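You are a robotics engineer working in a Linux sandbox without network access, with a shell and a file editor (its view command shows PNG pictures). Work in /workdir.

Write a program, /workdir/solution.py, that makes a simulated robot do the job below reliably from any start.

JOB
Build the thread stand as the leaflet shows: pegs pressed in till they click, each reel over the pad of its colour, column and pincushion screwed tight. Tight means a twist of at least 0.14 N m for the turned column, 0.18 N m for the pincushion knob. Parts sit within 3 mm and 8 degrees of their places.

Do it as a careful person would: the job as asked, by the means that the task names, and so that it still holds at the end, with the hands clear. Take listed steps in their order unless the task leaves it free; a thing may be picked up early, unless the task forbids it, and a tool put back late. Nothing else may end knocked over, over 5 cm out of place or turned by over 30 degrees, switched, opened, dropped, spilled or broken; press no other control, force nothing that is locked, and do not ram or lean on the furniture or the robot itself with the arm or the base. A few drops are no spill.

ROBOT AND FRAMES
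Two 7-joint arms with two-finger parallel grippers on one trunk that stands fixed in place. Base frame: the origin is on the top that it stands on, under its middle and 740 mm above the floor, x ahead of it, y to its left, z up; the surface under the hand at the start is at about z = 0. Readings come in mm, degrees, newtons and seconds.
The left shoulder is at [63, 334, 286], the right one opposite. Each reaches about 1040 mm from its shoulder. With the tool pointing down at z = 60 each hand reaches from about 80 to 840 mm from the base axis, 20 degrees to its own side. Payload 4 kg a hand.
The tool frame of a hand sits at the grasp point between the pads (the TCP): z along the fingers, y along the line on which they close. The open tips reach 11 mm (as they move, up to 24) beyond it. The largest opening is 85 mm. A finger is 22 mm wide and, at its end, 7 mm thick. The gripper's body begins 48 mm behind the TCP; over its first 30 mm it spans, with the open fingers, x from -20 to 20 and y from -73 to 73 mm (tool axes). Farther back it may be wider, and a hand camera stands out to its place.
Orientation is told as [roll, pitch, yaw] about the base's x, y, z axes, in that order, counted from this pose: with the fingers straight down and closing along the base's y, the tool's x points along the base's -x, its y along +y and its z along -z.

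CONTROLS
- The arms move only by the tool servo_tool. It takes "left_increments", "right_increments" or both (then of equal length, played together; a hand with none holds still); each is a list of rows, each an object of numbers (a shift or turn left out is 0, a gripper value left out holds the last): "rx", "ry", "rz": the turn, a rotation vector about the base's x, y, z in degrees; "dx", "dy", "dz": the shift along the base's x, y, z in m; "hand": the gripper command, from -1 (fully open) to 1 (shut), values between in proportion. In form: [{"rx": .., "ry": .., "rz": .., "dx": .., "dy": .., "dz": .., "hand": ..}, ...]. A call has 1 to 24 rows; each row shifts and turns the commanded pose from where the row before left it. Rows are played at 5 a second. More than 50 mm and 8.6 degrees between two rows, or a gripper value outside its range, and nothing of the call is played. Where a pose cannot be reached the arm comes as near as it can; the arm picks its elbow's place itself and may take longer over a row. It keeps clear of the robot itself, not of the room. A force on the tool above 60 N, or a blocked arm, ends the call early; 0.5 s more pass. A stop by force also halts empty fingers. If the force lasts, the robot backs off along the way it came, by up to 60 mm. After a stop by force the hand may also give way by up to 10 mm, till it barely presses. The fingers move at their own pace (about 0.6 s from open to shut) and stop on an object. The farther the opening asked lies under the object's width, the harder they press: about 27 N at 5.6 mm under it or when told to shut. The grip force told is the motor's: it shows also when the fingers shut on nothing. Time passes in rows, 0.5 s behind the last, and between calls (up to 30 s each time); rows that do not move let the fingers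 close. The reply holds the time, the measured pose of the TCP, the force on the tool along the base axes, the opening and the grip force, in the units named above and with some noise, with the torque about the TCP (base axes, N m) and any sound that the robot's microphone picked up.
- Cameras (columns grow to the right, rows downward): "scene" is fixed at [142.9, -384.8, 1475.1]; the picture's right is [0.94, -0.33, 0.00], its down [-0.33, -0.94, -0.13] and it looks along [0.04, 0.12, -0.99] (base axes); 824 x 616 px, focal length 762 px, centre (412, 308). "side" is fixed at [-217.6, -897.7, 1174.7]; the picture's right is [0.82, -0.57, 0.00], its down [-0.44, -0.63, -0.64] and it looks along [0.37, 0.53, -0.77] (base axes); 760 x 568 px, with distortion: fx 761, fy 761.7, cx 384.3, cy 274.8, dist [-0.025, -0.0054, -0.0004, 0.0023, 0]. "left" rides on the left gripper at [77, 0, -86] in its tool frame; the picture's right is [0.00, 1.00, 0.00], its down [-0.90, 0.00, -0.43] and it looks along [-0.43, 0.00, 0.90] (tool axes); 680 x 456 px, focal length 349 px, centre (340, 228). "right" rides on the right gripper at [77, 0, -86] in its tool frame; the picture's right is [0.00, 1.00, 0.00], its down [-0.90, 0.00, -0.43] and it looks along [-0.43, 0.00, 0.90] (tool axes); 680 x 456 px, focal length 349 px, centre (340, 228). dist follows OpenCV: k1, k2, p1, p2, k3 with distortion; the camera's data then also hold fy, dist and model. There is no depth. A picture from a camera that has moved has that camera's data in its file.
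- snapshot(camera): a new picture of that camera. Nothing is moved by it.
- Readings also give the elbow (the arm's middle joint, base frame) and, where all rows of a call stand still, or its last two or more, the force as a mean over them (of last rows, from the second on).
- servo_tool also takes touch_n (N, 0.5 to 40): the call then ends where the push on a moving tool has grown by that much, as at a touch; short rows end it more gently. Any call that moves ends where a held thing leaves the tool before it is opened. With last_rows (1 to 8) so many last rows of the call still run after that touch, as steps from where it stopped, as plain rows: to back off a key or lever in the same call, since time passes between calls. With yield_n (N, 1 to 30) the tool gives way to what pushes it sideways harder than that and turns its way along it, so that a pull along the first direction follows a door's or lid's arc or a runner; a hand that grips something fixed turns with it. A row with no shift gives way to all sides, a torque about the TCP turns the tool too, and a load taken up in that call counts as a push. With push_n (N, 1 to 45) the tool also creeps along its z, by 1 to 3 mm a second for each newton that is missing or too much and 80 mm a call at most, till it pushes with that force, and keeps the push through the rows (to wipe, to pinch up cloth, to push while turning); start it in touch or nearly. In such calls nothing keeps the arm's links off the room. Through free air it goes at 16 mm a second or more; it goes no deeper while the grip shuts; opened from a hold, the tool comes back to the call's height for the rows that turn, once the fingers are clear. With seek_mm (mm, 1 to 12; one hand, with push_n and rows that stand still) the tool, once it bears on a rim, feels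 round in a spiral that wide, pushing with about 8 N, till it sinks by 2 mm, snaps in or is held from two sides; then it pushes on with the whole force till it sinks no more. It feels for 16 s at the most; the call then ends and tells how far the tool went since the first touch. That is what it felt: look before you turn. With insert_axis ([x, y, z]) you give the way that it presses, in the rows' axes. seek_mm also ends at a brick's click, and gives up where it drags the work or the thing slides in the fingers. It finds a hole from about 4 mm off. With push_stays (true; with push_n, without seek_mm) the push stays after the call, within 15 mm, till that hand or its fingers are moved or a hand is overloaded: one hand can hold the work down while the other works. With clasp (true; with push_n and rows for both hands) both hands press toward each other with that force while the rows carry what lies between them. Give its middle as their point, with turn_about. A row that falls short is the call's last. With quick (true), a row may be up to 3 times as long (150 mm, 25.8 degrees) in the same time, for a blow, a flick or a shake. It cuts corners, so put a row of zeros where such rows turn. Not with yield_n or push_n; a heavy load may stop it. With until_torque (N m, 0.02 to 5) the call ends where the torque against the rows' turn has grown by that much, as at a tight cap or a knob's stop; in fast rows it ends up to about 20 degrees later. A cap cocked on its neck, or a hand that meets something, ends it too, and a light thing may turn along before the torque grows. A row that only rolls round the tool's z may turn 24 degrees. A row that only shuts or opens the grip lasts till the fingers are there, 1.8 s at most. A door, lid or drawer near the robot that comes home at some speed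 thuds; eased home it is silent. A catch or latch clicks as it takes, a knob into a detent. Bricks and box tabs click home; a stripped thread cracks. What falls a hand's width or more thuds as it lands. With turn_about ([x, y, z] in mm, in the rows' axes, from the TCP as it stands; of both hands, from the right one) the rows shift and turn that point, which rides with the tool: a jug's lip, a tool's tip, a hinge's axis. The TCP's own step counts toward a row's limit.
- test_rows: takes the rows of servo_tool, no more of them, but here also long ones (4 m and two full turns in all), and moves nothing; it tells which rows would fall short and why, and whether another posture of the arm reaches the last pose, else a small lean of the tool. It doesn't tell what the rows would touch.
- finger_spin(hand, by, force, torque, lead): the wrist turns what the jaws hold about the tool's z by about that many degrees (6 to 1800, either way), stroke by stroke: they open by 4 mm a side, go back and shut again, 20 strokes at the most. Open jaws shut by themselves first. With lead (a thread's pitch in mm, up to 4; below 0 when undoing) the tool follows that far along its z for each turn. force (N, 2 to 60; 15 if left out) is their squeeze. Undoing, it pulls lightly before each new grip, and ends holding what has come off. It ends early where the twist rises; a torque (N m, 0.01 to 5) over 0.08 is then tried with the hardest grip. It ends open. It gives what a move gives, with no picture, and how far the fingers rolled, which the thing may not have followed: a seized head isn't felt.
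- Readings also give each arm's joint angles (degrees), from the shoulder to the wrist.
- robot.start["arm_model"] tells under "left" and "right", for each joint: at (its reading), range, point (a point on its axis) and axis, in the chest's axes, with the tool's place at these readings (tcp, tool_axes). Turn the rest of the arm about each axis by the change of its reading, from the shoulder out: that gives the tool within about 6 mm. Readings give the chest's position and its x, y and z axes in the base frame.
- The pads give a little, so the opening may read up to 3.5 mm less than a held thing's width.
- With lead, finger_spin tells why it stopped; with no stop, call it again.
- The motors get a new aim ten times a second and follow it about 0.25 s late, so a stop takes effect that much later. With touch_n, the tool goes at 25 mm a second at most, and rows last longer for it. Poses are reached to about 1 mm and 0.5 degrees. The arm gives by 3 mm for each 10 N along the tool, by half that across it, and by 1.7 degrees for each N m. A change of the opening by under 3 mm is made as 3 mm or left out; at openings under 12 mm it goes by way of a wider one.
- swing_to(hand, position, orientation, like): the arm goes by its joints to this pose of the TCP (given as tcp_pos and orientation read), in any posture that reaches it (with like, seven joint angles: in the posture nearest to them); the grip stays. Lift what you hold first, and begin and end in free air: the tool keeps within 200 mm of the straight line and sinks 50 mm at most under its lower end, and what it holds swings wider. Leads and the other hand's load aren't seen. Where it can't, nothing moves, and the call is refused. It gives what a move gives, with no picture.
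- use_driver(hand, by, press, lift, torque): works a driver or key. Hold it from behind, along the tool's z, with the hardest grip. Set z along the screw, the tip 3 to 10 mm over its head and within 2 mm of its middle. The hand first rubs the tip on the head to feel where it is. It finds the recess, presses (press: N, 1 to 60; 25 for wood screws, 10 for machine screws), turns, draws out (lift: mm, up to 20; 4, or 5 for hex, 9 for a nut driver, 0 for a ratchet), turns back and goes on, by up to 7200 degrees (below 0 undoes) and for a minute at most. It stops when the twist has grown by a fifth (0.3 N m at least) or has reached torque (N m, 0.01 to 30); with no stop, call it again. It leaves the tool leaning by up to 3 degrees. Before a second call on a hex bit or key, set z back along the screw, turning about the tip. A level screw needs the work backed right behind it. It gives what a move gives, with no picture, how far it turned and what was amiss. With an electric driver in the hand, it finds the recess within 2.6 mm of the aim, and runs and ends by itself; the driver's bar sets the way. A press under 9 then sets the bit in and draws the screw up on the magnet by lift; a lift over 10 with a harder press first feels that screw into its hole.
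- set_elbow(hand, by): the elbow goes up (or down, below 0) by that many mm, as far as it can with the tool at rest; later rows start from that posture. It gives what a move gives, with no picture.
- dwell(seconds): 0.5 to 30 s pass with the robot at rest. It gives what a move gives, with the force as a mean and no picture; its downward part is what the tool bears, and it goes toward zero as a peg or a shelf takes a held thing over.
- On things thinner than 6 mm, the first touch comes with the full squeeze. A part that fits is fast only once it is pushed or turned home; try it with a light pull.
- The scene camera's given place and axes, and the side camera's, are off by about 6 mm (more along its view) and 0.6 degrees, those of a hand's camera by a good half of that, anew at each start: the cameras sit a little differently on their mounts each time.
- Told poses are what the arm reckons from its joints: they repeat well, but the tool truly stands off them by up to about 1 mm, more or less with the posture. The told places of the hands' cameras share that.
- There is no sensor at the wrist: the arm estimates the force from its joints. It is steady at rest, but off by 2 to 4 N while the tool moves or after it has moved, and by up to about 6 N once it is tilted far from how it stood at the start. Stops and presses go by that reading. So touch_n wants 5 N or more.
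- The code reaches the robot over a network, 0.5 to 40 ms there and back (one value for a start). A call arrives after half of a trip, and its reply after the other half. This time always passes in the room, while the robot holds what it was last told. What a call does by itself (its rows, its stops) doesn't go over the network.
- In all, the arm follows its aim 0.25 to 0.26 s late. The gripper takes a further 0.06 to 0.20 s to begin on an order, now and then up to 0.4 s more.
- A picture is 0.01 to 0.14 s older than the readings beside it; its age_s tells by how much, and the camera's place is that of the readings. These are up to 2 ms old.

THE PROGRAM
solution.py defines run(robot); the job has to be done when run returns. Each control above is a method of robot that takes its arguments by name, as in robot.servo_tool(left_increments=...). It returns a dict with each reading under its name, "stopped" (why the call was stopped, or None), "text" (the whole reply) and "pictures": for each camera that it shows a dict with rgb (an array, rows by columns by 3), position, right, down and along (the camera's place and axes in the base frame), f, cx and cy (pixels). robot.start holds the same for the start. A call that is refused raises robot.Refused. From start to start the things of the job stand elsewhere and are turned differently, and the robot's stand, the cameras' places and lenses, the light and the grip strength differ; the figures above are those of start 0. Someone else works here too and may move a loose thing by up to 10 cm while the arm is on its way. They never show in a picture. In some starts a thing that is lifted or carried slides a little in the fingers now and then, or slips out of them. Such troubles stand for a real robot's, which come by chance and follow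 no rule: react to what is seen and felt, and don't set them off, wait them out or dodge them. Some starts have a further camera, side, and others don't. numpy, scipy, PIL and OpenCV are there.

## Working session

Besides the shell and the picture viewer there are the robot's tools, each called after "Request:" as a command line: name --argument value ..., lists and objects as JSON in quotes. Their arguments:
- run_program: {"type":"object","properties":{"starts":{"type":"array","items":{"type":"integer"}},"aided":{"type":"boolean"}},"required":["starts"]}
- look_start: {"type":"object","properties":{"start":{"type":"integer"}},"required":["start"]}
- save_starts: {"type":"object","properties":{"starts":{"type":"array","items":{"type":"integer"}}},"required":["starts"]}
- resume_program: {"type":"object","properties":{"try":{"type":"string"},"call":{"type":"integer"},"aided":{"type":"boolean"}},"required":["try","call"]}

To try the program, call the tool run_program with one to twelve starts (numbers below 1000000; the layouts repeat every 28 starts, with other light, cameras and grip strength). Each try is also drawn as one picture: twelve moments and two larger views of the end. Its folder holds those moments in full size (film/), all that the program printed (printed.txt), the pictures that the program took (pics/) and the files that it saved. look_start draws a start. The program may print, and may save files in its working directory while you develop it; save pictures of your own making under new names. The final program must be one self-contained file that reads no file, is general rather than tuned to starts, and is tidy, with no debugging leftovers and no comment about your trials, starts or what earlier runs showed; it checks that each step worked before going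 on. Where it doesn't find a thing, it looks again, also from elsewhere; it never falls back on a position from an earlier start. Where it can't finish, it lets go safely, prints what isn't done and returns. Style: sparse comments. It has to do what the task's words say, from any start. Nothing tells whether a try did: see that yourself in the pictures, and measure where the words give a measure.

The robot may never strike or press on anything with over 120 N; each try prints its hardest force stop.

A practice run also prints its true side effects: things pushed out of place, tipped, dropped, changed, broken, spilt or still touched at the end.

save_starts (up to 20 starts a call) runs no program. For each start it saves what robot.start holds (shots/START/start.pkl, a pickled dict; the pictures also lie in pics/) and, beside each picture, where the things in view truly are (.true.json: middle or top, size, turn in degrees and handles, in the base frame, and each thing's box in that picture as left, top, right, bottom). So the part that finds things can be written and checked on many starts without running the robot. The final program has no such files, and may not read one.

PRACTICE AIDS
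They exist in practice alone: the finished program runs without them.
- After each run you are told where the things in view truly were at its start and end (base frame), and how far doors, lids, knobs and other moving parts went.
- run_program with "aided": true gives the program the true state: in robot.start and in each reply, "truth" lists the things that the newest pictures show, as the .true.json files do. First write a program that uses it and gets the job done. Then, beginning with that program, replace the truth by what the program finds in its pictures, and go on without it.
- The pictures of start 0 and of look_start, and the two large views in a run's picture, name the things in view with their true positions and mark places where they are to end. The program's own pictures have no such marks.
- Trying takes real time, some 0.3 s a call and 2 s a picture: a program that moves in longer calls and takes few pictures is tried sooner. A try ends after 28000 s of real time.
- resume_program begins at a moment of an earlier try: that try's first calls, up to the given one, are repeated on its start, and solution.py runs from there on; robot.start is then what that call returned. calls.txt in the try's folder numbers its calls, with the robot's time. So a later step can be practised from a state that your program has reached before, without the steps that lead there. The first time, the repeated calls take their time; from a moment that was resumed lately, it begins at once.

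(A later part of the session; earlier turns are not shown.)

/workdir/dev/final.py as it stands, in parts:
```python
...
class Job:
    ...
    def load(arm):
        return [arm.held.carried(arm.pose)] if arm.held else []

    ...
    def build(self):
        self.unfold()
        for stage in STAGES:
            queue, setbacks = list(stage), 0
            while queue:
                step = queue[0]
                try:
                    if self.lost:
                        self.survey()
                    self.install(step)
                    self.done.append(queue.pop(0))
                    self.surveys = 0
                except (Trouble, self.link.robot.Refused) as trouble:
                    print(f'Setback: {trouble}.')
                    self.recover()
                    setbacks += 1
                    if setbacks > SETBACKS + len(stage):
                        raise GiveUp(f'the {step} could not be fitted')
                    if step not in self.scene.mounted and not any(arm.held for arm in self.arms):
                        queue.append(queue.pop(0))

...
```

```bash
cd /workdir/dev; cat dbg.py inject.py; cat show.sh; cat lib.py data.py; cat fake.py; cat t14.py; cat t20.py; ls ../runs | tail -30; df -h /workdir | tail -1
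```

```text
# ---- development log
import os, pickle, traceback, time as _time
np.set_printoptions(precision=1, suppress=True, linewidth=200)
_log = open('log.txt', 'w', buffering=1)
_S = dict(link=None, truth=[], n=0)
def LOG(*a): print('[%.0f]' % _S['link'].now['time_s'], *a, file=_log)
_call = Link.call
def _c(self, name, **k):
    _S['link'] = self
    r = _call(self, name, **k)
    if name != 'test_rows': _S['n'] += 1
    if name == 'snapshot':
        _S['truth'] = r.get('truth') or []; _S['pic'] = _S.get('pic', 0) + 1
        LOG('   pic', _S['pic'], k['camera'])
    heard = [l for l in r['text'].splitlines() if l.startswith('heard')]
    h = k.get('hand') or next((x.split('_')[0] for x in k if x.endswith('increments')), None)
    if name == 'test_rows':
        if 'fall short' in r['text'] or not _S.get('tr'): LOG('   test_rows', r['text'][:300].replace('\n', ' | ')); _S['tr'] = 1
    elif h and (r['stopped'] or heard or name != 'servo_tool' or len(k) > 1):
        LOG('   #%d' % _S['n'], name, h[0], {a: b for a, b in k.items() if 'incr' not in a and a not in ('hand', 'like', 'position', 'orientation')}, np.array(r[h + '_tcp_pos']), 'F', np.array(r[h + '_ft_force']), 'Tz %.2f' % r[h + '_torque'][2], 'w', r[h + '_width'], (r['stopped'] or '')[:75], heard or '',
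            [l for l in r['text'].splitlines() if l.startswith(('fingers', 'strokes', 'stopped:'))] if name == 'finger_spin' else '')
    return r
Link.call = _c
def _tr(thing):
    key = {'peg': 'peg', 'column': 'column', 'dish': 'dish', 'knob': 'knob', 'foot': 'foot'}.get(thing.name, thing.name.split()[0] + ' cotton')
    c = [t for t in _S['truth'] if key in t['name']]
    mid = thing.middle
    if not c: return '%s %s t%.1f' % (thing.name, mid, thing.tilt)
    t = min(c, key=lambda t: np.linalg.norm(np.array(t['centre']) - mid))
    return '%s %s t%.1f err %s tt%d' % (thing.name, mid, thing.tilt, mid - t['centre'], t['tilt'])
def _wrap(owner, name, after=None, before=None):
    f = owner[name] if isinstance(owner, dict) else getattr(owner, name)
    def g(*a, **k):
        if before: before(*a, **k)
        r = f(*a, **k)
        if after: after(r, *a, **k)
        return r
    if isinstance(owner, dict): owner[name] = g
    else: setattr(owner, name, g)
_G = run.__globals__
_fit = fit
def _f(*a, **k):
    r = _fit(*a, **k); _S.setdefault('sup', []).append(round(float(r[2]), 2)); return r
_G['fit'] = _f
def _sup():
    s = _S.get('sup', []); _S['sup'] = []; return s[-12:]
_wrap(_G, 'best_refit', lambda r, *a: LOG('  refit', _tr(r[0][0]), 'S%.2f' % r[1], 'moved', r[0][0].middle - a[0][0].middle, len(_sup())))
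_wrap(_G, 'fit_held', lambda r, held, view, *a: LOG('  held', _tr(r.carried(view.pose)), 'base', r.base, 'was', held.base, 'tilt %.1f' % heading(np.array([-r.axis[2], r.axis[0]])), _sup()))
_wrap(_G, 'fit_height', lambda r, *a: LOG('  height %.1f' % r[0].base[2], _tr(r[0]), _sup()))
_wrap(Scene, 'fit_foot', lambda r, s, *a, **k: LOG('  foot', _tr(s.foot.pieces()[0]), 'turn %.1f' % s.foot.turn, _sup(), k['eye'].trim if k.get('eye') else ''), lambda *a, **k: _sup())
_wrap(Scene, 'find_parts', lambda r, s, *a: LOG('  parts', len(s.loose), *['%s%s/%.0f' % (p[0].name[:4], p[0].middle.round(), p[0].tilt) for p in s.loose], 'ground', s.ground.right, s.ground.left, s.ground.far, len(_sup())))
_wrap(Job, 'install', before=lambda j, step: LOG('STEP', step, 'call', _S['n']))
_wrap(Job, 'survey', before=lambda j: LOG('SURVEY', 'call', _S['n']))
_wrap(Job, 'close_in', before=lambda j, g, p: LOG(' grasp', g.arm.name, 'spin', g.spin, 'lean', g.lean, g.flip, g.seat, 'q', g.arm.read('joint angles').round()))
_wrap(Job, 'carry', lambda r, j, arm, t, c: LOG(' carried', t.base, 'spin', r, 'w', arm.read('width'), 'q', arm.read('joint angles').round()))
_wrap(Job, 'press', before=lambda j, arm, s, f: LOG(' press', arm.name, f))
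_wrap(Job, 'regrip', before=lambda j, arm, s: LOG(' regrip'))
_wrap(Job, 'put_down', before=lambda j, arm, t: LOG(' put_down', t.base, t.axis))
_wrap(Room, 'route', lambda r, room, a, b, *x, **k: r is None and LOG('   no route', room.arm.name, a[0], b[0]))
_wrap(Job, 'recover', before=lambda j: LOG('TROUBLE', traceback.format_exc().splitlines()[-1], [l.split(', ')[-1] for l in traceback.format_exc().splitlines() if 'File' in l]))
_run = run
def run(robot):
    t0 = _time.time()
    try: _run(robot)
    except Exception: print(traceback.format_exc()[-900:])
    print('sim %.0f s, real %.0f s' % (_S['link'].now['time_s'], _time.time() - t0))

# ---- fault injection
_rng = np.random.default_rng(); _dropped = set()
_take = Job.take
def _t(self, grasp, part):
    _take(self, grasp, part)
    arm = grasp.arm; name = arm.held.name; key = name, len(self.done)
    if key in _dropped: return
    _dropped.add(key)
    if _rng.random() < {'peg': .4, 'column': .8, 'dish': .3, 'knob': .8}.get(name, .25):
        d = flat(_rng.random() * 360); p, R = arm.aim
        pose = p + d * _rng.uniform(5, 20), about(flat(_rng.random() * 360), _rng.uniform(5, 20)) @ R
        if np.isfinite(arm.strain(*pose)) and self.room(arm).clearance(pose, 40) > 0: arm.follow(arm.line(arm.aim, pose))
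        LOG('INJECT drop', name); arm.jaws(min(arm.held.shape.width + 25, 85)); arm.held = None; self.lost = True
        raise Trouble('injected')
Job.take = _t
_finish = Job.finish
def _fin(self):
    if len(self.done) == len(STEPS):
        a = self.regrip(self.arms[1], STEPS[-1]); out = []
        if _rng.random() < .6:
            a.jaws(0.0)
            for k in [2.] * 6 + [6.] * 14:
                a.follow([(a.aim[0], about(UP, k) @ a.aim[1])]); out.append(self.link.call('dwell', seconds=0.5)[a.name + '_torque'][2])
            LOG('TWIST', out, np.mean(out[1:6]) - np.mean(out[-6:])); a.jaws(65.0)
        else:
            for tq in (0.5, 0.7, 1.0): a.spin(by=60, lead=PITCH, torque=tq)
        self.withdraw(a); a.unwind()
    _finish(self)
Job.finish = _fin
show () 
{ 
    grep -v "   pic" $1/log.txt | awk -F'[][]' -v a=$2 -v b=$3 '$2>=a && $2<=b' | sed "s/<run_path>.//; s/stopped in row/row/; s/'in build', 'in g', //; s/'in g', //g; s/  */ /g" | cut -c1-${4:-210}
}
import time,sys,os
for f in ('p1_geom','p3_arm','p2a_view','p2b_find','p2c_scene','p4_plan','data','truthlib'):
    if os.path.exists(f+'.py'): exec(compile(open(f+'.py').read(),f+'.py','exec'))
np.set_printoptions(precision=2,suppress=True,linewidth=200)
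class _A:
    def __init__(s,y): s.shoulder=np.array([60.,y,286.])
BODIES=trunk([_A(330),_A(-330)])
def make_views(shots):
    eyes={'left':Eye(),'right':Eye()}; out=[]
    for sh in shots:
        v=View(sh['cam'],eyes[sh['hand']],sh['pose'],sh['opening'],BODIES); v.tag=sh['tag']; v.name=sh['hand']; v.truth=sh['truth']; out.append(v)
    return eyes,out
def draw(view,things,others=(),zoom=3,pad=25,size=None):
    P=[]
    for t in things:
        p,_=contour(t,view.camera()[0],1.5); P.append(p[view.sees(p,[*things,*others])])
    uv=view.project(np.concatenate(P))
    if len(uv)<3: return None
    lo=np.maximum(uv.min(0)-pad,0).astype(int); hi=np.minimum(uv.max(0)+pad,view.size).astype(int)
    if size: zoom=size/(hi-lo).max()
    im=cv2.resize(view.picture['rgb'][lo[1]:hi[1],lo[0]:hi[0],::-1],None,fx=zoom,fy=zoom,interpolation=cv2.INTER_CUBIC)
    for q in (uv-lo+.5)*zoom-.5: cv2.circle(im,tuple((q*16).round().astype(int)),14,(255,0,255),-1,cv2.LINE_AA,4)
    return im
def sheet(ims,cols,name='../my/m1.png'):
    ims=[i for i in ims if i is not None]
    H=max(i.shape[0] for i in ims); W=max(i.shape[1] for i in ims)
    ims=[np.pad(i,((0,H-i.shape[0]),(0,W-i.shape[1]),(0,0))) for i in ims]
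    while len(ims)%cols: ims.append(np.zeros_like(ims[0]))
    cv2.imwrite(name,np.vstack([np.hstack(ims[i:i+cols]) for i in range(0,len(ims),cols)]))
def calibrated(s,shots):
    W=pickle.load(open('worlds.pkl','rb'))[s]
    eyes,views=make_views(shots)
    for h in eyes: eyes[h].trim=W['trim'][h].copy()
    return eyes,views
import glob,pickle,re
def load_runs(pattern='../runs/009_start*'):
    out={}
    for d in sorted(glob.glob(pattern)):
        try: D=pickle.load(open(d+'/shots.pkl','rb'))
        except Exception: continue
        s=int(re.search(r'start(\d+)',d).group(1))
        for sh in D['shots']:
            sh['cam']['rgb']=cv2.imdecode(sh['png'],1)[:,:,::-1].copy()
        out[s]=D['shots']
    return out
def merged_truth(shots):
    th={}
    for sh in shots:
        for t in sh['truth']:
            th[(t['name'],round(t['centre'][1]/10) if 'peg' in t['name'] else 0)]=t
    return list(th.values())
def old_view(f,eye,opening=85.):
    o=pickle.load(open(f'../runs/{f}.pkl','rb')); h,c=list(o['pictures'].items())[0]
    Rc=np.column_stack([c['right'],c['down'],c['along']]); Rt=Rc@np.column_stack([[0,1,0],[-.903,0,-.4297],[-.4297,0,.903]]).T
    v=View(c,eye,(c['position']-Rt@[77,0,-86.5],Rt),opening,BODIES); v.tag=f.split('/')[1]; v.name=h; v.truth=o['truth']; return v
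import json
def run_views(d,numbers=None,eyes=None,opening=85.,first=None):
    eyes=eyes or {'left':Eye(),'right':Eye()}; out=[]
    fs=[f for f in sorted(glob.glob(f'../runs/{d}/pics/*.json'),key=lambda f:int(os.path.basename(f).split('_')[0])) if not os.path.basename(f).startswith('000') and 'true' not in f]
    if numbers is not None: fs=[fs[i-1] for i in numbers if i<=len(fs)]
    for f in fs:
        c=json.load(open(f)); h=os.path.basename(f)[:-5].split('_')[1]
        c={k:(np.array(v) if isinstance(v,list) else v) for k,v in c.items()}
        c['rgb']=cv2.imread(f[:-5]+'.png')[:,:,::-1].copy()
        Rc=np.column_stack([c['right'],c['down'],c['along']]); Rt=Rc@np.column_stack([[0,1,0],[-.903,0,-.4297],[-.4297,0,.903]]).T
        v=View(c,eyes[h],(c['position']-Rt@[77,0,-86.5],Rt),opening,BODIES); v.tag=os.path.basename(f)[:-5]; v.name=h; out.append(v)
    return eyes,out
import time,sys,os,pickle
for f in ('p1_geom','p3_arm','p2a_view','p2b_find','p2c_scene','p4_plan','p5_job','truthlib'):
    exec(compile(open(f+'.py').read(),f+'.py','exec'))
np.set_printoptions(precision=1,suppress=True,linewidth=200)
def ground_of(g):
    G=Ground.__new__(Ground); G.right,G.left,G.far=g.right-10,g.left-20,g.far+3
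    G.boards={n:(np.array(b,float),np.array([133.,138.]),np.eye(2)) for n,b in zip(('tray','wood'),g.b)}
    return G
class FakeRobot:
    class Refused(Exception): pass
    def __init__(s,start): s.start=start; s.job=None; s.t=0
    def put(s,arm,p,R,w=None):
        o={f'{arm.name}_tcp_pos':p,f'{arm.name}_orientation':Rotation.from_matrix(R@LEVEL).as_euler('xyz',degrees=True),f'{arm.name}_elbow':arm.posture(p,R)[1],f'{arm.name}_joint angles':arm.posture(p,R)[0],'text':'heard: snap torque asked for','stopped':None}
        if w is not None: o[f'{arm.name}_width']=w
        return o
    def arm(s,k): return next(a for a in s.job.arms if a.name+'_increments' in k or k.get('hand')==a.name)
    def servo_tool(s,**k):
        a=s.arm(k); p,R=a.pose; w=None
        for r in k[a.name+'_increments']:
            p=p+1000*np.array([r['dx'],r['dy'],r['dz']]); R=Rotation.from_rotvec([r['rx'],r['ry'],r['rz']],degrees=True).as_matrix()@R
            if 'hand' in r: w=max((1-r['hand'])*42.5, s.job.want if r['hand']==1 else 0)
            s.t+=.2
        o=s.put(a,p,R,w)
        if k.get('touch_n')==5 and not a.held: return dict(o,stopped='touch',**{a.name+'_tcp_pos':p+UP*5})
        return o
    def test_rows(s,**k): return dict(text='')
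    def swing_to(s,**k): return s.put(s.arm(k),np.array(k['position']),Rotation.from_euler('xyz',k['orientation'],degrees=True).as_matrix()@LEVEL)
    def finger_spin(s,**k): return dict(text='torque asked for')
class FakeJob(Job):
    want=0; notes=[]
    def look(s,arm): return None
    def survey(s):
        s.lost=False; s.notes.append('SURVEY')
    def close_in(s,g,part): s.want=part[0].shape.width; s.notes.append('%s%s:%s%d'%(part[0].name[:3],'*'*int(part[0].tilt>50),g.arm.name[0],g.lean))
    def aim_at(s,*a): pass
    def check_seat(s,*a): pass
    def put_down(s,arm,t): r=Job.put_down(s,arm,t); s.notes+=['STAND' if t.tilt<50 else 'RELAY']*r; return r
    def regrip(s,arm,step): s.notes.append('regrip'); return Job.regrip(s,arm,step)
    def route(s,arm,pose,opening=None):
        r=Job.route(s,arm,pose,opening)
        if r is None: s.notes.append('NOROUTE-'+sys._getframe(1).f_code.co_name+'-'+sys._getframe(2).f_code.co_name); s.bad=(arm,arm.aim,pose,opening,arm.held)
        return r
fit_held=lambda held,*a:held
def make(s):
    r=FakeRobot(pickle.load(open(f'../shots/{s}/start.pkl','rb'))); j=r.job=FakeJob(r); j.notes=[]
    foot,loose,g=truth_world(load_truth(s)); j.scene.ground=ground_of(g); j.scene.foot=foot
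    j.scene.loose=[[t]+[Thing('socket',SOCKET,t.base)]*(t.shape is PEG) for t in loose]; j.lost=False
    j.unfold()
    return j
if __name__=='__main__':
  for s in (map(int,sys.argv[1:]) if sys.argv[1:] else range(28)):
    j=make(s); t0=time.time()
    for arm in j.arms:
        n=0; base=j.scene.foot.base; outward=heading(base-arm.shoulder)
        for roll,height in ((0,230),(-75,170),(75,155)):
            n+=any(j.go(arm,upright(base+out*flat(outward)+UP*height,outward+roll),JAW_SPAN) for out in (10,45,80))
        if n<3: j.notes.append(f'CAL{n}')
    j.unfold=lambda:None
    try: j.build(); j.finish()
    except GiveUp as e: j.notes.append('GIVEUP '+str(e))
    print(s,' '.join(j.notes),'%.0fs'%(time.time()-t0),flush=True)
src=open('fake.py').read().split("if __name__")[0]; exec(src)
rng=np.random.default_rng(int(sys.argv[1])); import io,contextlib
for k in range(int(sys.argv[2])):
    s=int(rng.integers(28)); j=make(s); i=int(rng.choice([0,2,4,4,6,9,10,10,12])); step=STEPS[i]; sc=j.scene
    for st in STEPS[:i]:
        p=[p for p in sc.loose if p[0].name==st.name]; p=p[rng.integers(len(p))]; sc.loose.remove(p); sc.sockets+=p[1:]; sc.mounted[st]=st.home
    p=[p for p in sc.loose if p[0].name==step.name][0]; sc.loose.remove(p); sc.sockets+=p[1:]
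    if step.shape is PEG:
        for q in [q for q in sc.loose if q[0].shape is PEG]: q[0].name='other'
    while True:
        t=rng.random()*(rng.random()<.2); xy=(p[0].base*(1-t)+sc.foot.base*t+rng.normal(size=3)*40)*[1,1,0]
        th=lying(step.name,step.shape,rng.random()*360); th=th.at(th.base+xy+UP*sc.ground.height(xy,0))
        from scipy.spatial import cKDTree
        allp=np.concatenate([x.cloud() for x in sc.things()]+trunk(j.arms))
        if cKDTree(allp).query(th.cloud())[0].min()>2.5 and gap(th.cloud(),sc.foot.base).min()>79 and sc.ground.holds(xy,60) and xy[0]>0: break
    sc.loose.append([th]); t0=time.time(); j.notes=[]
    try: j.install(step); res='ok'
    except (Trouble,GiveUp) as e: res='FAIL '+str(e)
    print(s,step.name,xy[:2].round(),'r',[int(gap(xy,a.shoulder)) for a in j.arms],'near %.0f'%cKDTree(allp).query(th.cloud())[0].min(),' '.join(j.notes)[:90],res,'%.0fs'%(time.time()-t0),flush=True)
exec(open('lib.py').read())
ims=[]
for d,pt in (('81',(225,-418,50)),('81',(226,-163,4)),('80',(191,189,60)),('83',(130,594,13)),('86',(251,-404,12)),('79',(226,189,60))):
    n=len(glob.glob(f'../runs/014_start{d}/pics/*.png'))-4
    eyes,views=run_views('014_start'+d,range(n-13,n+1)); pt=np.array(pt,float)
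    for v in (best_views(views,pt,[],3)*3)[:3]:
        uv=v.project(pt).round().astype(int); r=int(349*(110 if d=='79' else 70)/np.linalg.norm(v.camera()[0]-pt))
        im=cv2.getRectSubPix(v.rgb[:,:,::-1].copy(),(2*r,2*r),tuple(map(float,uv))); ims.append(cv2.resize(im,(225,225),interpolation=cv2.INTER_CUBIC))
sheet(ims,6)
009_start63
009_start64
009_start65
009_start66
009_start67
010_start58
010_start66
010_start9
011_start68
011_start69
011_start70
011_start71
011_start72
011_start73
011_start74
011_start75
011_start76
011_start77
012_start76
013_start76
014_start78
014_start79
014_start80
014_start81
014_start82
014_start83
014_start84
014_start85
014_start86
014_start87
/dev/vda        252G  3.1G   79G   4% /
```

```bash
cd /workdir/runs; ls | tr '\n' ' '; echo; for d in 009_* 010_* 011_* 014_*; do echo "== $d: $(tail -2 $d/printed.txt | head -1 | cut -c1-60) | $(grep -v injected $d/printed.txt | grep Setback | sed 's/Setback: //; s/the //g' | sort | uniq -c | tr -s ' ' | tr '\n' ';' | cut -c1-260)"; done
```

```text
003_start9 004_start9 005_start9 006_start9 007_start9 008_start10 008_start14 008_start2 009_start56 009_start57 009_start58 009_start59 009_start60 009_start61 009_start62 009_start63 009_start64 009_start65 009_start66 009_start67 010_start58 010_start66 010_start9 011_start68 011_start69 011_start70 011_start71 011_start72 011_start73 011_start74 011_start75 011_start76 011_start77 012_start76 013_start76 014_start78 014_start79 014_start80 014_start81 014_start82 014_start83 014_start84 014_start85 014_start86 014_start87 
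== 009_start56: TROUBLE the left arm was stopped: stopped in row 2 (left han | 
== 009_start57: 22.9 right A [ 359.9 -280.   309.9] [ 18.9  -0.1   9.6 106.2 | 
== 009_start58: 22.6 left A [359.7 280.  310.2] [ 19.7   0.1  10.6 106.    0 | 
== 009_start59: 23.5 right A [ 359.8 -280.4  310. ] [-19.1   1.3 -28.9 104.9 | 
== 009_start60: 23.3 left A [360.1 279.8 310.4] [  5.5   0.5  -3.7 105.5  -0 | 
== 009_start61:     raise Trouble(f'the {self.name} arm fell short') | 
== 009_start62: 22.2 left A [359.7 280.3 309.8] [ 22.6   0.   13.6 106.1  -0 | 
== 009_start63: 22.8 left A [360.3 279.8 309.8] [ 28.7  -0.3  19.5 106.4   0 | 
== 009_start64:     raise Trouble(f'the {self.name} arm fell short') | 
== 009_start65: 22.8 left A [359.9 279.7 310.2] [ 22.9  -0.1  13.5 106.2   0 | 
== 009_start66: 22.8 right A [ 360.2 -280.1  309.6] [ 19.1  -0.1   9.9 106.2 | 
== 009_start67: 23.2 left A [360.  279.8 310.1] [  5.6   0.3  -3.7 105.8   0 | 
== 010_start58: The thread stand is built. | 
== 010_start66: Not done: blue reel, white reel, column, dish, knob. | 
== 010_start9: Not done: column, dish, knob. | 
== 011_start68: Not done: dish, knob. |  1 dish is out of reach.; 1 left arm fell short.; 7 right arm fell short.;
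== 011_start69: The thread stand is built. | 
== 011_start70: The thread stand is built. |  1 dish is not to be seen.; 1 green reel is not where it was.; 1 right arm was stopped: stopped in row 4 (right hand): held thing left tool; commanded pose is now measured one.;
== 011_start71: The thread stand is built. | 
== 011_start72: The thread stand is built. | 
== 011_start73: The thread stand is built. | 
== 011_start74: The thread stand is built. | 
== 011_start75: The thread stand is built. |  1 right arm was stopped: stopped in row 4 (right hand): held thing left tool; commanded pose is now measured one.;
== 011_start76: The thread stand is built. |  1 dish is not to be seen.; 2 right arm was stopped: stopped in row 4 (right hand): held thing left tool; commanded pose is now measured one.;
== 011_start77: Not done: peg in the red pad, peg in the yellow pad, peg in  |  1 left arm was stopped: stopped in row 6 (left hand): force on tool passed its limit at 60 N (readings are from after stop); commanded pose is now measured one.; 9 left arm was stopped: stopped in row 7 (left hand): arm was blocked (forearm on something outsi
== 014_start78: Not done: peg in the blue pad, red reel, yellow reel, green  |  1 fingers did not get hold of peg.; 2 peg is out of reach.;
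== 014_start79: Not done: knob. |  1 fingers did not get hold of peg.; 2 foot is not to be seen.; 5 foot is not where it was.; 1 peg is not where it was.;
== 014_start80: Not done: peg in the blue pad, red reel, yellow reel, green  |  1 peg in blue pad is not in its place.; 6 peg is not to be seen.; 1 peg is not where it was.; 2 peg is out of reach.;
== 014_start81: Not done: peg in the yellow pad, peg in the blue pad, red re |  1 peg in yellow pad is not in its place.; 3 peg is not where it was.; 5 peg is out of reach.;
== 014_start82: Not done: peg in the green pad, red reel, yellow reel, green |  1 fingers did not get hold of peg.; 5 left arm fell short.; 1 peg is not to be seen.; 1 peg is not where it was.; 2 peg is out of reach.; 1 right arm stopped in row 10 (right hand): held thing left tool.;
== 014_start83: Not done: yellow reel, column, dish, knob. |  10 yellow reel is not to be seen.;
== 014_start84: Not done: peg in the blue pad, red reel, yellow reel, green  |  4 fingers did not get hold of peg.; 2 peg is not to be seen.; 1 peg is not where it was.; 3 peg is out of reach.;
== 014_start85: The thread stand is built. |  2 peg is not to be seen.; 2 right arm fell short.; 1 right arm stopped in row 10 (right hand): held thing left tool.; 1 right arm stopped in row 6 (right hand): held thing left tool.;
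== 014_start86: Not done: peg in the white pad, red reel, yellow reel, green |  6 left arm fell short.; 2 peg is out of reach.;
== 014_start87: Not done: knob. |  2 foot is not to be seen.; 5 foot is not where it was.; 1 knob is not where it was.; 1 peg is not where it was.;
```

```bash
cd /workdir/runs; ls 014_start81 ; ls 014_start81/pics | tail -5; head -c 1500 014_start81/calls.txt; cat ../dev/truthlib.py
```

```text
calls.txt
film
film.png
log.txt
pics
printed.txt
solution.py
601_right.png
604_right.json
604_right.png
610_right.json
610_right.png
1 1.3 s servo_tool
2 4.0 s servo_tool
3 12.2 s swing_to
4 13.3 s servo_tool
5 15.8 s servo_tool
6 23.4 s swing_to
7 25.4 s servo_tool
8 25.5 s snapshot
9 27.0 s servo_tool
10 27.1 s snapshot
11 29.0 s servo_tool
12 29.0 s snapshot
13 30.2 s servo_tool
14 30.2 s snapshot
15 32.1 s servo_tool
16 32.2 s snapshot
17 33.7 s servo_tool
18 33.8 s snapshot
19 35.5 s servo_tool
20 35.6 s snapshot
21 36.7 s servo_tool
22 36.8 s snapshot
23 38.5 s servo_tool
24 38.5 s snapshot
25 40.1 s servo_tool
26 40.2 s snapshot
27 42.3 s servo_tool
28 42.3 s snapshot
29 44.0 s servo_tool
30 44.1 s snapshot
31 48.5 s servo_tool
32 51.1 s swing_to
33 51.1 s test_rows
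34 55.8 s servo_tool
35 55.9 s snapshot
36 58.3 s swing_to
37 58.4 s test_rows
38 62.1 s servo_tool
39 62.1 s snapshot
40 62.2 s test_rows
41 67.5 s servo_tool
42 68.3 s servo_tool
43 68.3 s snapshot
44 73.2 s servo_tool
45 76.5 s swing_to
46 76.6 s test_rows
47 80.7 s servo_tool
48 80.7 s snapshot
49 80.8 s test_rows
50 84.7 s servo_tool
51 84.8 s snapshot
52 84.8 s test_rows
53 90.2 s servo_tool
54 90.9 s servo_tool
55 90.9 s snapshot
56 104.7 s servo_tool
57 106.4 s servo_tool
58 106.5 s test_rows
59 111.8 s servo_tool
60 111.8 s snapshot
61 112.8 s servo_tool
62 116.4 s servo_tool
63 117.1 s servo_tool
64 118.2 s servo_tool
65 119.6 s servo_tool
66 120.3 s servo_tool
67 121.5 s servo_tool
68 122.7 s servo_tool
69 123.9 s servo_tool
70 126.6 s servo_tool
71 126.6 s snapshot
72 128.2 s servo_tool
73 128.2 s snapshot
74 130.0 s servo_toimport json
def load_truth(s):
    th={}
    for k in (s%28,s%28+28):
      for c in ['scene','right','left','side']:
        try: d=json.load(open(f'/workdir/shots/{k}/pics/000_{c}.true.json'))
        except Exception: continue
        for t in d['things']:
            key=(t['name'],round(t['centre'][1]/10) if 'peg' in t['name'] else 0)
            if k==s or key not in th: th[key]=t
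    return list(th.values())
def truth_thing(t, hint=None):
    n=t['name']
    if 'peg' in n: name,shape='peg',PEG
    elif 'cotton reel' in n: c=n.split()[0]; name,shape=c+' reel',REELS[c]
    elif 'column' in n: name,shape='column',COLUMN
    elif 'dish' in n: name,shape='dish',DISH
    elif 'knob' in n: name,shape='knob',KNOB
    else: return None
    c=np.array(t['centre'],float); tilt=t['tilt']
    if tilt>50: axis=flat(t['yaw']+90.)
    elif tilt>3 and hint is not None: axis=UP*np.cos(np.radians(tilt))+hint(c)*np.sin(np.radians(tilt))
    else: axis=UP; c[2]=t['foot_top_z'][0]+shape.height/2
    return Thing(name,shape,c-axis*shape.height/2,axis)
def truth_foot(t):
    return Foot([t['centre'][0],t['centre'][1],0],t['yaw']-90.)
class TruthGround:
    def __init__(s,bx,by):
        s.b=[(bx,by),(bx,by+530)]; s.far=bx+130; s.right=by-370; s.left=by+930
    def height(s,p):
        return np.max([8.*((abs(p[...,0]-x)<133)&(abs(p[...,1]-y)<138)) for x,y in s.b],0)
    def hint(s,c):
        x,y=min(s.b,key=lambda b:abs(b[1]-c[1])); d=c[:2]-[x,y]; i=int(np.argmax(abs(d)-[130,135])); v=np.zeros(3); v[i]=np.sign(d[i]); return v
    def spots(s):
        g=np.mgrid[120:s.far-50:25,s.right+100:s.left-100:25,0:1].reshape(3,-1).T.astype(float)
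        return g[np.all([(abs(g[:,0]-x)>165)|(abs(g[:,1]-y)>170) for x,y in s.b],0)]
def truth_world(T):
    col=[t for t in T if 'column' in t['name']][0]['centre']
    ground=TruthGround(col[0]+30,col[1]-100)
    foot=truth_foot([t for t in T if 'foot' in t['name']][0])
    loose=[x for x in (truth_thing(t,ground.hint) for t in T if 'peg' not in t['name']) if x]
    loose+=[Thing('peg',PEG,[col[0]-75,col[1]-50*i,8]) for i in range(5)]
    return foot,loose,ground
```

```bash
cd /workdir/runs; . ../dev/show.sh; for d in 011_start70 011_start75 011_start76 014_start82 014_start85 010_start66 010_start9; do echo "=== $d"; grep -v "   pic" $d/log.txt | grep -B3 -A14 "#.*left the tool" | grep -E "left the tool|grasp|refit|parts" | sed 's/  */ /g; s/stopped in row/row/' | cut -c1-230 | head -12; done; ls 014_start81/pics | grep -c true
```

```text
=== 011_start70
[638] grasp right spin 15.0 lean -8 False 12 astray 88
[638] refit dish [ 258.6 -576.9 14.4] t0.4 err [-0.4 -1.9 -1.6] tt0 S0.95 moved [-1.8 -0.1 -0.2] 12
[647] #346 servo_tool r {} [ 260.5 -577.4 101.3] F [-1.2 2. -2.2] Tz 0.04 w 0.0 row 4 (right hand): the held thing left the tool; the commanded 
[647] TROUBLE <run_path>.Trouble: the right arm was stopped: row 4 (right hand): the held thing left the tool; the commanded pose is now the measured one ['in build', 'in g', 'in install', 'in fetch', 'in pick_up', 'in take', 'in 
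[666] parts 1 knob[ 344. -434. 32.]/1 ground -540.0 425.0 440.0 1
[691] parts 2 dish[ 261. -578. 15.]/1 knob[ 344. -435. 31.]/1 ground -840.0 430.0 435.0 2
[708] grasp right spin 0.0 lean -8 False 12 astray 89
[708] refit dish [ 257. -577.1 14.5] t0.4 err [-0. -1.1 -1.5] tt0 S0.94 moved [-4. 0.4 -0.8] 12
=== 011_start75
[554] refit dish [ 315.2 -441.1 14.7] t0.1 err [ 0.2 0.9 -1.3] tt0 S0.88 moved [-0.6 1.2 0.1] 12
[555] refit dish [ 315.5 -440.8 14.6] t0.1 err [ 0.5 1.2 -1.4] tt0 S0.92 moved [ 0.3 0.3 -0.1] 12
[564] #306 servo_tool r {} [ 317.9 -441.1 100.9] F [ 0.1 -0.2 0.2] Tz -0.05 w 0.0 row 4 (right hand): the held thing left the tool; the commanded 
[564] TROUBLE <run_path>.Trouble: the right arm was stopped: row 4 (right hand): the held thing left the tool; the commanded pose is now the measured one ['in build', 'in g', 'in install', 'in fetch', 'in pick_up', 'in take', 'in 
[586] parts 2 dish[ 315. -439. 15.]/0 knob[ 377. -264. 32.]/0 ground -705.0 535.0 475.0 3
[602] grasp right spin 90.0 lean -8 False 12 astray 36
[602] refit dish [ 314.8 -439.6 14.7] t0.1 err [ 0.8 1.4 -1.3] tt0 S0.93 moved [-0.3 -0.1 -0.6] 12
=== 011_start76
[362] grasp right spin 180.0 lean 0 False 32 astray 77
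[362] refit white reel [156.3 113. 22.9] t0.1 err [-0.7 -0. -0.1] tt0 S0.87 moved [-0.6 0.3 0.4] 12
[370] #247 servo_tool r {} [156.3 113.4 108.2] F [0.8 0.7 0. ] Tz -0.15 w 0.0 row 4 (right hand): the held thing left the tool; the commanded 
[370] TROUBLE <run_path>.Trouble: the right arm was stopped: row 4 (right hand): the held thing left the tool; the commanded pose is now the measured one ['in build', 'in g', 'in install', 'in fetch', 'in pick_up', 'in take', 'in 
[391] parts 4 dish[ 321. -559. 17.]/2 knob[ 409. -307. 32.]/1 colu[ 298. -330. 62.]/1 whit[171. 112. 24.]/0 ground -810.0 480.0 475.0 12
[413] grasp right spin 135.0 lean 0 False 32 astray 60
[413] refit white reel [169.8 112.5 23. ] t0.0 err [-0.2 0.5 -0. ] tt0 S0.86 moved [-1.6 0.6 -1.2] 12
[439] grasp right spin 315.0 lean -10 False 72 astray 5
[439] refit column [ 298.9 -329.6 61.4] t0.4 err [-1.1 0.4 -1.6] tt0 S0.78 moved [ 0.7 0.3 -0.9] 2
[447] #295 servo_tool r {} [ 300.1 -328.8 165. ] F [-0.5 0.6 1.6] Tz -0.12 w 0.0 row 4 (right hand): the held thing left the tool; the commanded 
[447] TROUBLE <run_path>.Trouble: the right arm was stopped: row 4 (right hand): the held thing left the tool; the commanded pose is now the measured one ['in build', 'in g', 'in install', 'in fetch', 'in pick_up', 'in take', 'in 
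[464] parts 2 knob[ 408. -307. 32.]/2 colu[ 297. -330. 61.]/1 ground -560.0 480.0 475.0 10
=== 014_start82
[377] #224 servo_tool r {} [ 159.1 -589.2 76.7] F [-0.9 -2.8 3. ] Tz -0.32 w 0.0 row 10 (right hand): the held thing left the tool; the commanded 
[377] TROUBLE <run_path>.Stopped: the right arm row 10 (right hand): the held thing left the tool ['in build', 'in g', 'in install', 'in fetch', 'in g', 'in put_down', 'in g', 'in carry', 'in go', 'in travel']
[404] parts 9 dish[ 315. -508. 16.]/0 knob[ 329. -398. 32.]/0 colu[ 300. -330. 61.]/0 red [350. 144. 32.]/2 yell[166. 116. 22.]/1 gree[397. -4. 30.]/1 blue[131. -9. 21.]/1 whit[203. 198. 32.]/1 peg[ 224. -530. 42.]/1 ground -810.0
[428] grasp right spin 180.0 lean -10 False 54 q [-49. 14. -0. 126. 2. 49. 9.]
[428] refit peg [ 224.4 -530.1 41.8] t2.6 err [82.4 45.9 37.8] tt90 S0.53 moved [-0.1 0.3 0.2] 2
[429] refit peg [ 224.4 -530.4 41.8] t6.2 err [82.4 45.6 37.8] tt90 S0.48 moved [ 0.1 -0.4 0. ] 2
=== 014_start85
[152] grasp right spin 120.0 lean 0 False 54 q [ 60. 10. -4. 130. -0. 39. 4.]
[152] refit peg [175. -79.1 43.1] t0.3 err [0. 0.9 1.1] tt0 S0.93 moved [-1.1 0.5 -0.1] 2
[162] #98 servo_tool r {} [240.8 42.2 193.6] F [-0.4 0.3 1. ] Tz -0.10 w 0.0 row 6 (right hand): the held thing left the tool; the commanded ['heard: thud'] 
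[162] TROUBLE <run_path>.Stopped: the right arm row 6 (right hand): the held thing left the tool ['in build', 'in g', 'in install', 'in mount', 'in g', 'in carry', 'in go', 'in travel']
[184] parts 11 dish[ 270. -220. 11.]/4 knob[358. -35. 33.]/1 colu[250. 20. 64.]/0 red [246. 605. 24.]/14 yell[215. 516. 30.]/0 gree[254. 349. 30.]/2 blue[171. 402. 30.]/1 whit[109. 529. 21.]/1 peg[ 174. -180. 41.]/0 peg[224. 19. 1
[208] grasp left spin 345.0 lean 0 False 54 q [ 58. 35. -28. 93. 18. 57. -30.]
[208] refit peg [ 174.7 -130.7 41.6] t0.8 err [-0.3 -0.7 -0.4] tt0 S0.90 moved [ 0.3 -1.3 -0. ] 2
[433] refit peg [93.9 0.4 2.7] t90.4 err [-0.1 0.4 -1.3] tt90 S0.98 moved [-1.1 0.4 -1.3] 2
[444] #275 servo_tool r {} [322.3 -66.3 178.9] F [-0.6 0.2 -0.5] Tz -0.04 w 0.0 row 10 (right hand): the held thing left the tool; the commanded ['heard: thud'] 
[444] TROUBLE <run_path>.Stopped: the right arm row 10 (right hand): the held thing left the tool ['in build', 'in g', 'in install', 'in mount', 'in g', 'in carry', 'in go', 'in travel']
[474] parts 9 dish[ 270. -219. 11.]/4 knob[359. -35. 33.]/0 colu[250. 20. 63.]/0 red [246. 606. 24.]/12 yell[215. 516. 30.]/1 gree[254. 349. 30.]/2 blue[171. 402. 30.]/1 whit[109. 529. 21.]/1 peg[306. -16. 12.]/90 ground -460.0 82
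[498] grasp right spin 0.0 lean 90 False 34 q [ 62. 28. 14. 112. -10. 41. -74.]
=== 010_start66
=== 010_start9
[381] grasp right spin 225.0 lean 0 False astray 49
[381] refit white reel [204.4 195.9 30.1] t0.4 err [-1.6 -0.1 -0.9] tt0 S0.93 moved [-2.7 -1.3 0.6] 12
[388] #262 servo_tool r {} [205.4 196. 115.7] F [-1. 1.2 -2.1] Tz 0.00 w 0.0 row 4 (right hand): the held thing left the tool; the commanded 
[388] TROUBLE <run_path>.Trouble: the right arm was stopped: row 4 (right hand): the held thing left the tool; the commanded pose is now the measured one ['in build', 'in g', 'in install', 'in fetch', 'in pick_up', 'in take', 'in 
[411] parts 4 dish[ 315. -408. 15.]/0 knob[ 373. -273. 32.]/0 colu[ 300. -230. 62.]/0 whit[161. 198. 15.]/90 ground -710.0 535.0 465.0 12
[434] grasp right spin 180.0 lean -45 False astray 19
[434] refit white reel [162.2 196.4 14.8] t91.0 err [ 2.2 -0.6 -1.2] tt90 S0.62 moved [ 0.7 -1.6 -0.3] 2
0
```

```bash
cd /workdir/runs; . ../dev/show.sh; show 011_start69 95 175 200; python - <<'E'
import json
d=json.load(open('/workdir/shots/0/pics/000_scene.true.json'))
for t in d['things']: print({k:v for k,v in t.items() if k!='box'})
E
```

```text
[97] grasp left spin 210.0 lean 0 False 54 astray 1
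[97] refit peg [ 225.1 -329.1 41.5] t0.2 err [ 0.1 0.9 -0.5] tt0 S0.92 moved [0.4 2. 0.3] 2
[102] #48 servo_tool l {'touch_n': 7.0} [ 224.8 -328.7 73. ] F [ 2.3 -0.4 0.6] Tz 0.09 w 20.9 
[109] carried [ 275.8 -179.6 22. ] spin 300.0 w 8.1 q [68. 42. 2. 79. -2. 58. -5.]
[109] held peg [ 276.5 -178.6 91.1] t0.1 err [ 0.5 0.4 -0.9] tt0 base [-0.4 -0.4 66.1] was [-0.4 0. 65.9] tilt 0.2 [0.97, 0.84, 0.73, 0.73, 0.68, 0.81]
[109] foot foot [ 330.9 -184.3 17.5] t0.0 err [-0.1 0.7 -0.5] tt0 turn 173.3 [0.95] 
[111] #57 servo_tool l {'touch_n': 7.0} [ 276.2 -177.5 100.9] F [ 0.3 -0.2 0. ] Tz 0.05 w 8.1 
[115] #61 servo_tool l {'touch_n': 7.0} [ 276.4 -178.6 88.5] F [-0.3 2.9 5.4] Tz 0.12 w 8.1 
[116] #62 servo_tool l {} [ 276.8 -179.9 87.2] F [-1.1 1.1 16. ] Tz 0.08 w 8.1 ['heard: snap'] 
[120] foot foot [ 330.6 -184.1 17.5] t0.0 err [-0.4 0.9 -0.5] tt0 turn 173.3 [0.96] 
[120] height 21.8 peg [ 276. -177.8 55.8] t0.0 err [-0. 1.2 -0.2] tt0 [0.96, 0.96, 0.71]
[120] STEP peg in the yellow pad call 66
[123] grasp left spin 255.0 lean 10 False 54 astray 11
[123] refit peg [ 225.4 -379.2 41.7] t0.3 err [ 0.4 0.8 -0.3] tt0 S0.91 moved [ 0.9 1.9 -0.1] 2
[128] #70 servo_tool l {'touch_n': 7.0} [ 224.5 -377.5 72.4] F [ 1.2 -0.5 -0.4] Tz 0.02 w 20.3 
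[135] carried [ 307.6 -234.1 22. ] spin 300.0 w 7.5 q [68. 44. 2. 78. -1. 49. -6.]
[135] held peg [ 307.9 -234.4 90.5] t0.2 err [-0.1 0.6 -0.5] tt0 base [-10.2 0.1 65.7] was [-10. 0. 65.6] tilt 10.3 [0.97, 0.9, 0.78, 0.73, 0.69, 0.83]
[135] foot foot [ 330.9 -184.5 17.5] t0.0 err [-0.1 0.5 -0.5] tt0 turn 173.3 [0.91] 
[138] #79 servo_tool l {'touch_n': 7.0} [ 307.3 -233. 101.3] F [0.1 0.1 0. ] Tz 0.16 w 7.5 
[141] #83 servo_tool l {'touch_n': 7.0} [ 307.5 -233.1 89. ] F [0.3 0. 5. ] Tz 0.09 w 7.5 
[142] #84 servo_tool l {} [ 307.4 -233.5 87.9] F [-0.2 4. 15.5] Tz 0.06 w 7.5 ['heard: snap'] 
[146] foot foot [ 331.1 -184.4 17.5] t0.0 err [ 0.1 0.6 -0.5] tt0 turn 173.3 [0.93] 
[146] height 21.9 peg [ 308. -234.5 55.9] t0.0 err [-0. 0.5 -0.1] tt0 [0.85, 0.82, 0.72]
[146] STEP peg in the green pad call 88
[155] grasp right spin 315.0 lean -20 False 54 astray 23
[155] refit peg [ 224.4 -430.1 40.6] t0.6 err [-0.6 -0.1 -1.4] tt0 S0.93 moved [-0.3 1.1 -1.1] 2
[160] #93 servo_tool r {'touch_n': 7.0} [ 227.9 -430.9 72. ] F [-2.3 -0.3 2. ] Tz 0.05 w 21.2 
[168] carried [ 371.5 -221.7 22. ] spin 15.0 w 8.1 q [ 2. 35. -24. 104. 12. 64. -16.]
[168] held peg [ 371.6 -222.2 91.4] t0.2 err [-0.4 -1.2 -0.6] tt0 base [18.3 0.8 62.2] was [18.8 -0. 62.9] tilt -19.7 [0.86, 0.79, 0.65, 0.6, 0.62, 0.81]
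[168] foot foot [ 329.9 -186.1 17.5] t0.0 err [-1.1 -1.1 -0.5] tt0 turn 173.5 [0.86] 
[171] #102 servo_tool r {'touch_n': 7.0} [ 373.4 -221.7 99.9] F [-1.4 0.7 0.1] Tz -0.04 w 8.1 
[173] #104 servo_tool r {'touch_n': 7.0} [ 374.4 -221.9 85.9] F [-1.6 0.1 -2.3] Tz 0.01 w 8.1 row 5 (right hand): the force on the tool changed by as much as ['heard: snap'] 
{'name': 'thread stand foot', 'centre': [358.0, -145.0, 18.0], 'size': [156.0, 156.0, 35.0], 'yaw': 97.0, 'tilt': 0, 'foot_top_z': [0.0, 35.0]}
{'name': 'red cotton reel', 'centre': [381.0, 148.0, 31.0], 'size': [32.0, 32.0, 46.0], 'yaw': 84.0, 'tilt': 0, 'foot_top_z': [8.0, 54.0]}
{'name': 'yellow cotton reel', 'centre': [152.0, 214.0, 23.0], 'size': [32.0, 32.0, 46.0], 'yaw': -110.0, 'tilt': 0, 'foot_top_z': [0.0, 46.0]}
{'name': 'green cotton reel', 'centre': [324.0, 262.0, 23.0], 'size': [32.0, 32.0, 46.0], 'yaw': -54.0, 'tilt': 0, 'foot_top_z': [0.0, 46.0]}
{'name': 'blue cotton reel', 'centre': [222.0, 33.0, 31.0], 'size': [32.0, 32.0, 46.0], 'yaw': 61.0, 'tilt': 0, 'foot_top_z': [8.0, 54.0]}
{'name': 'white cotton reel', 'centre': [159.0, 126.0, 23.0], 'size': [32.0, 32.0, 46.0], 'yaw': 177.0, 'tilt': 0, 'foot_top_z': [0.0, 46.0]}
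{'name': 'pin dish', 'centre': [324.0, -586.0, 14.0], 'size': [96.0, 96.0, 16.0], 'yaw': -34.0, 'tilt': 7, 'foot_top_z': [-2.0, 29.0]}
{'name': 'wooden peg', 'centre': [225.0, -330.0, 42.0], 'size': [8.0, 8.0, 68.0], 'yaw': -90.0, 'tilt': 0, 'foot_top_z': [8.0, 76.0]}
{'name': 'wooden peg', 'centre': [225.0, -380.0, 42.0], 'size': [8.0, 8.0, 68.0], 'yaw': -90.0, 'tilt': 0, 'foot_top_z': [8.0, 76.0]}
{'name': 'wooden peg', 'centre': [225.0, -430.0, 42.0], 'size': [8.0, 8.0, 68.0], 'yaw': -90.0, 'tilt': 0, 'foot_top_z': [8.0, 76.0]}
{'name': 'wooden peg', 'centre': [225.0, -480.0, 42.0], 'size': [8.0, 8.0, 68.0], 'yaw': -90.0, 'tilt': 0, 'foot_top_z': [8.0, 76.0]}
{'name': 'wooden peg', 'centre': [225.0, -530.0, 42.0], 'size': [8.0, 8.0, 68.0], 'yaw': -90.0, 'tilt': 0, 'foot_top_z': [8.0, 76.0]}
{'name': 'turned column', 'centre': [300.0, -330.0, 63.0], 'size': [25.0, 25.0, 109.0], 'yaw': -90.0, 'tilt': 0, 'foot_top_z': [8.0, 117.0]}
{'name': 'pincushion knob', 'centre': [380.0, -346.0, 33.0], 'size': [47.0, 46.0, 50.0], 'yaw': -164.0, 'tilt': 0, 'foot_top_z': [8.0, 58.0]}
{'name': 'thread stand leaflet', 'centre': [612.0, -169.0, 133.0], 'size': [420.0, 193.0, 265.0], 'yaw': -88.0, 'tilt': 0, 'foot_top_z': [0.0, 265.0]}
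{'name': 'thread stand board', 'centre': [330.0, -430.0, 12.0], 'size': [270.0, 260.0, 24.0], 'yaw': -90.0, 'tilt': 0, 'foot_top_z': [0.0, 24.0]}
```

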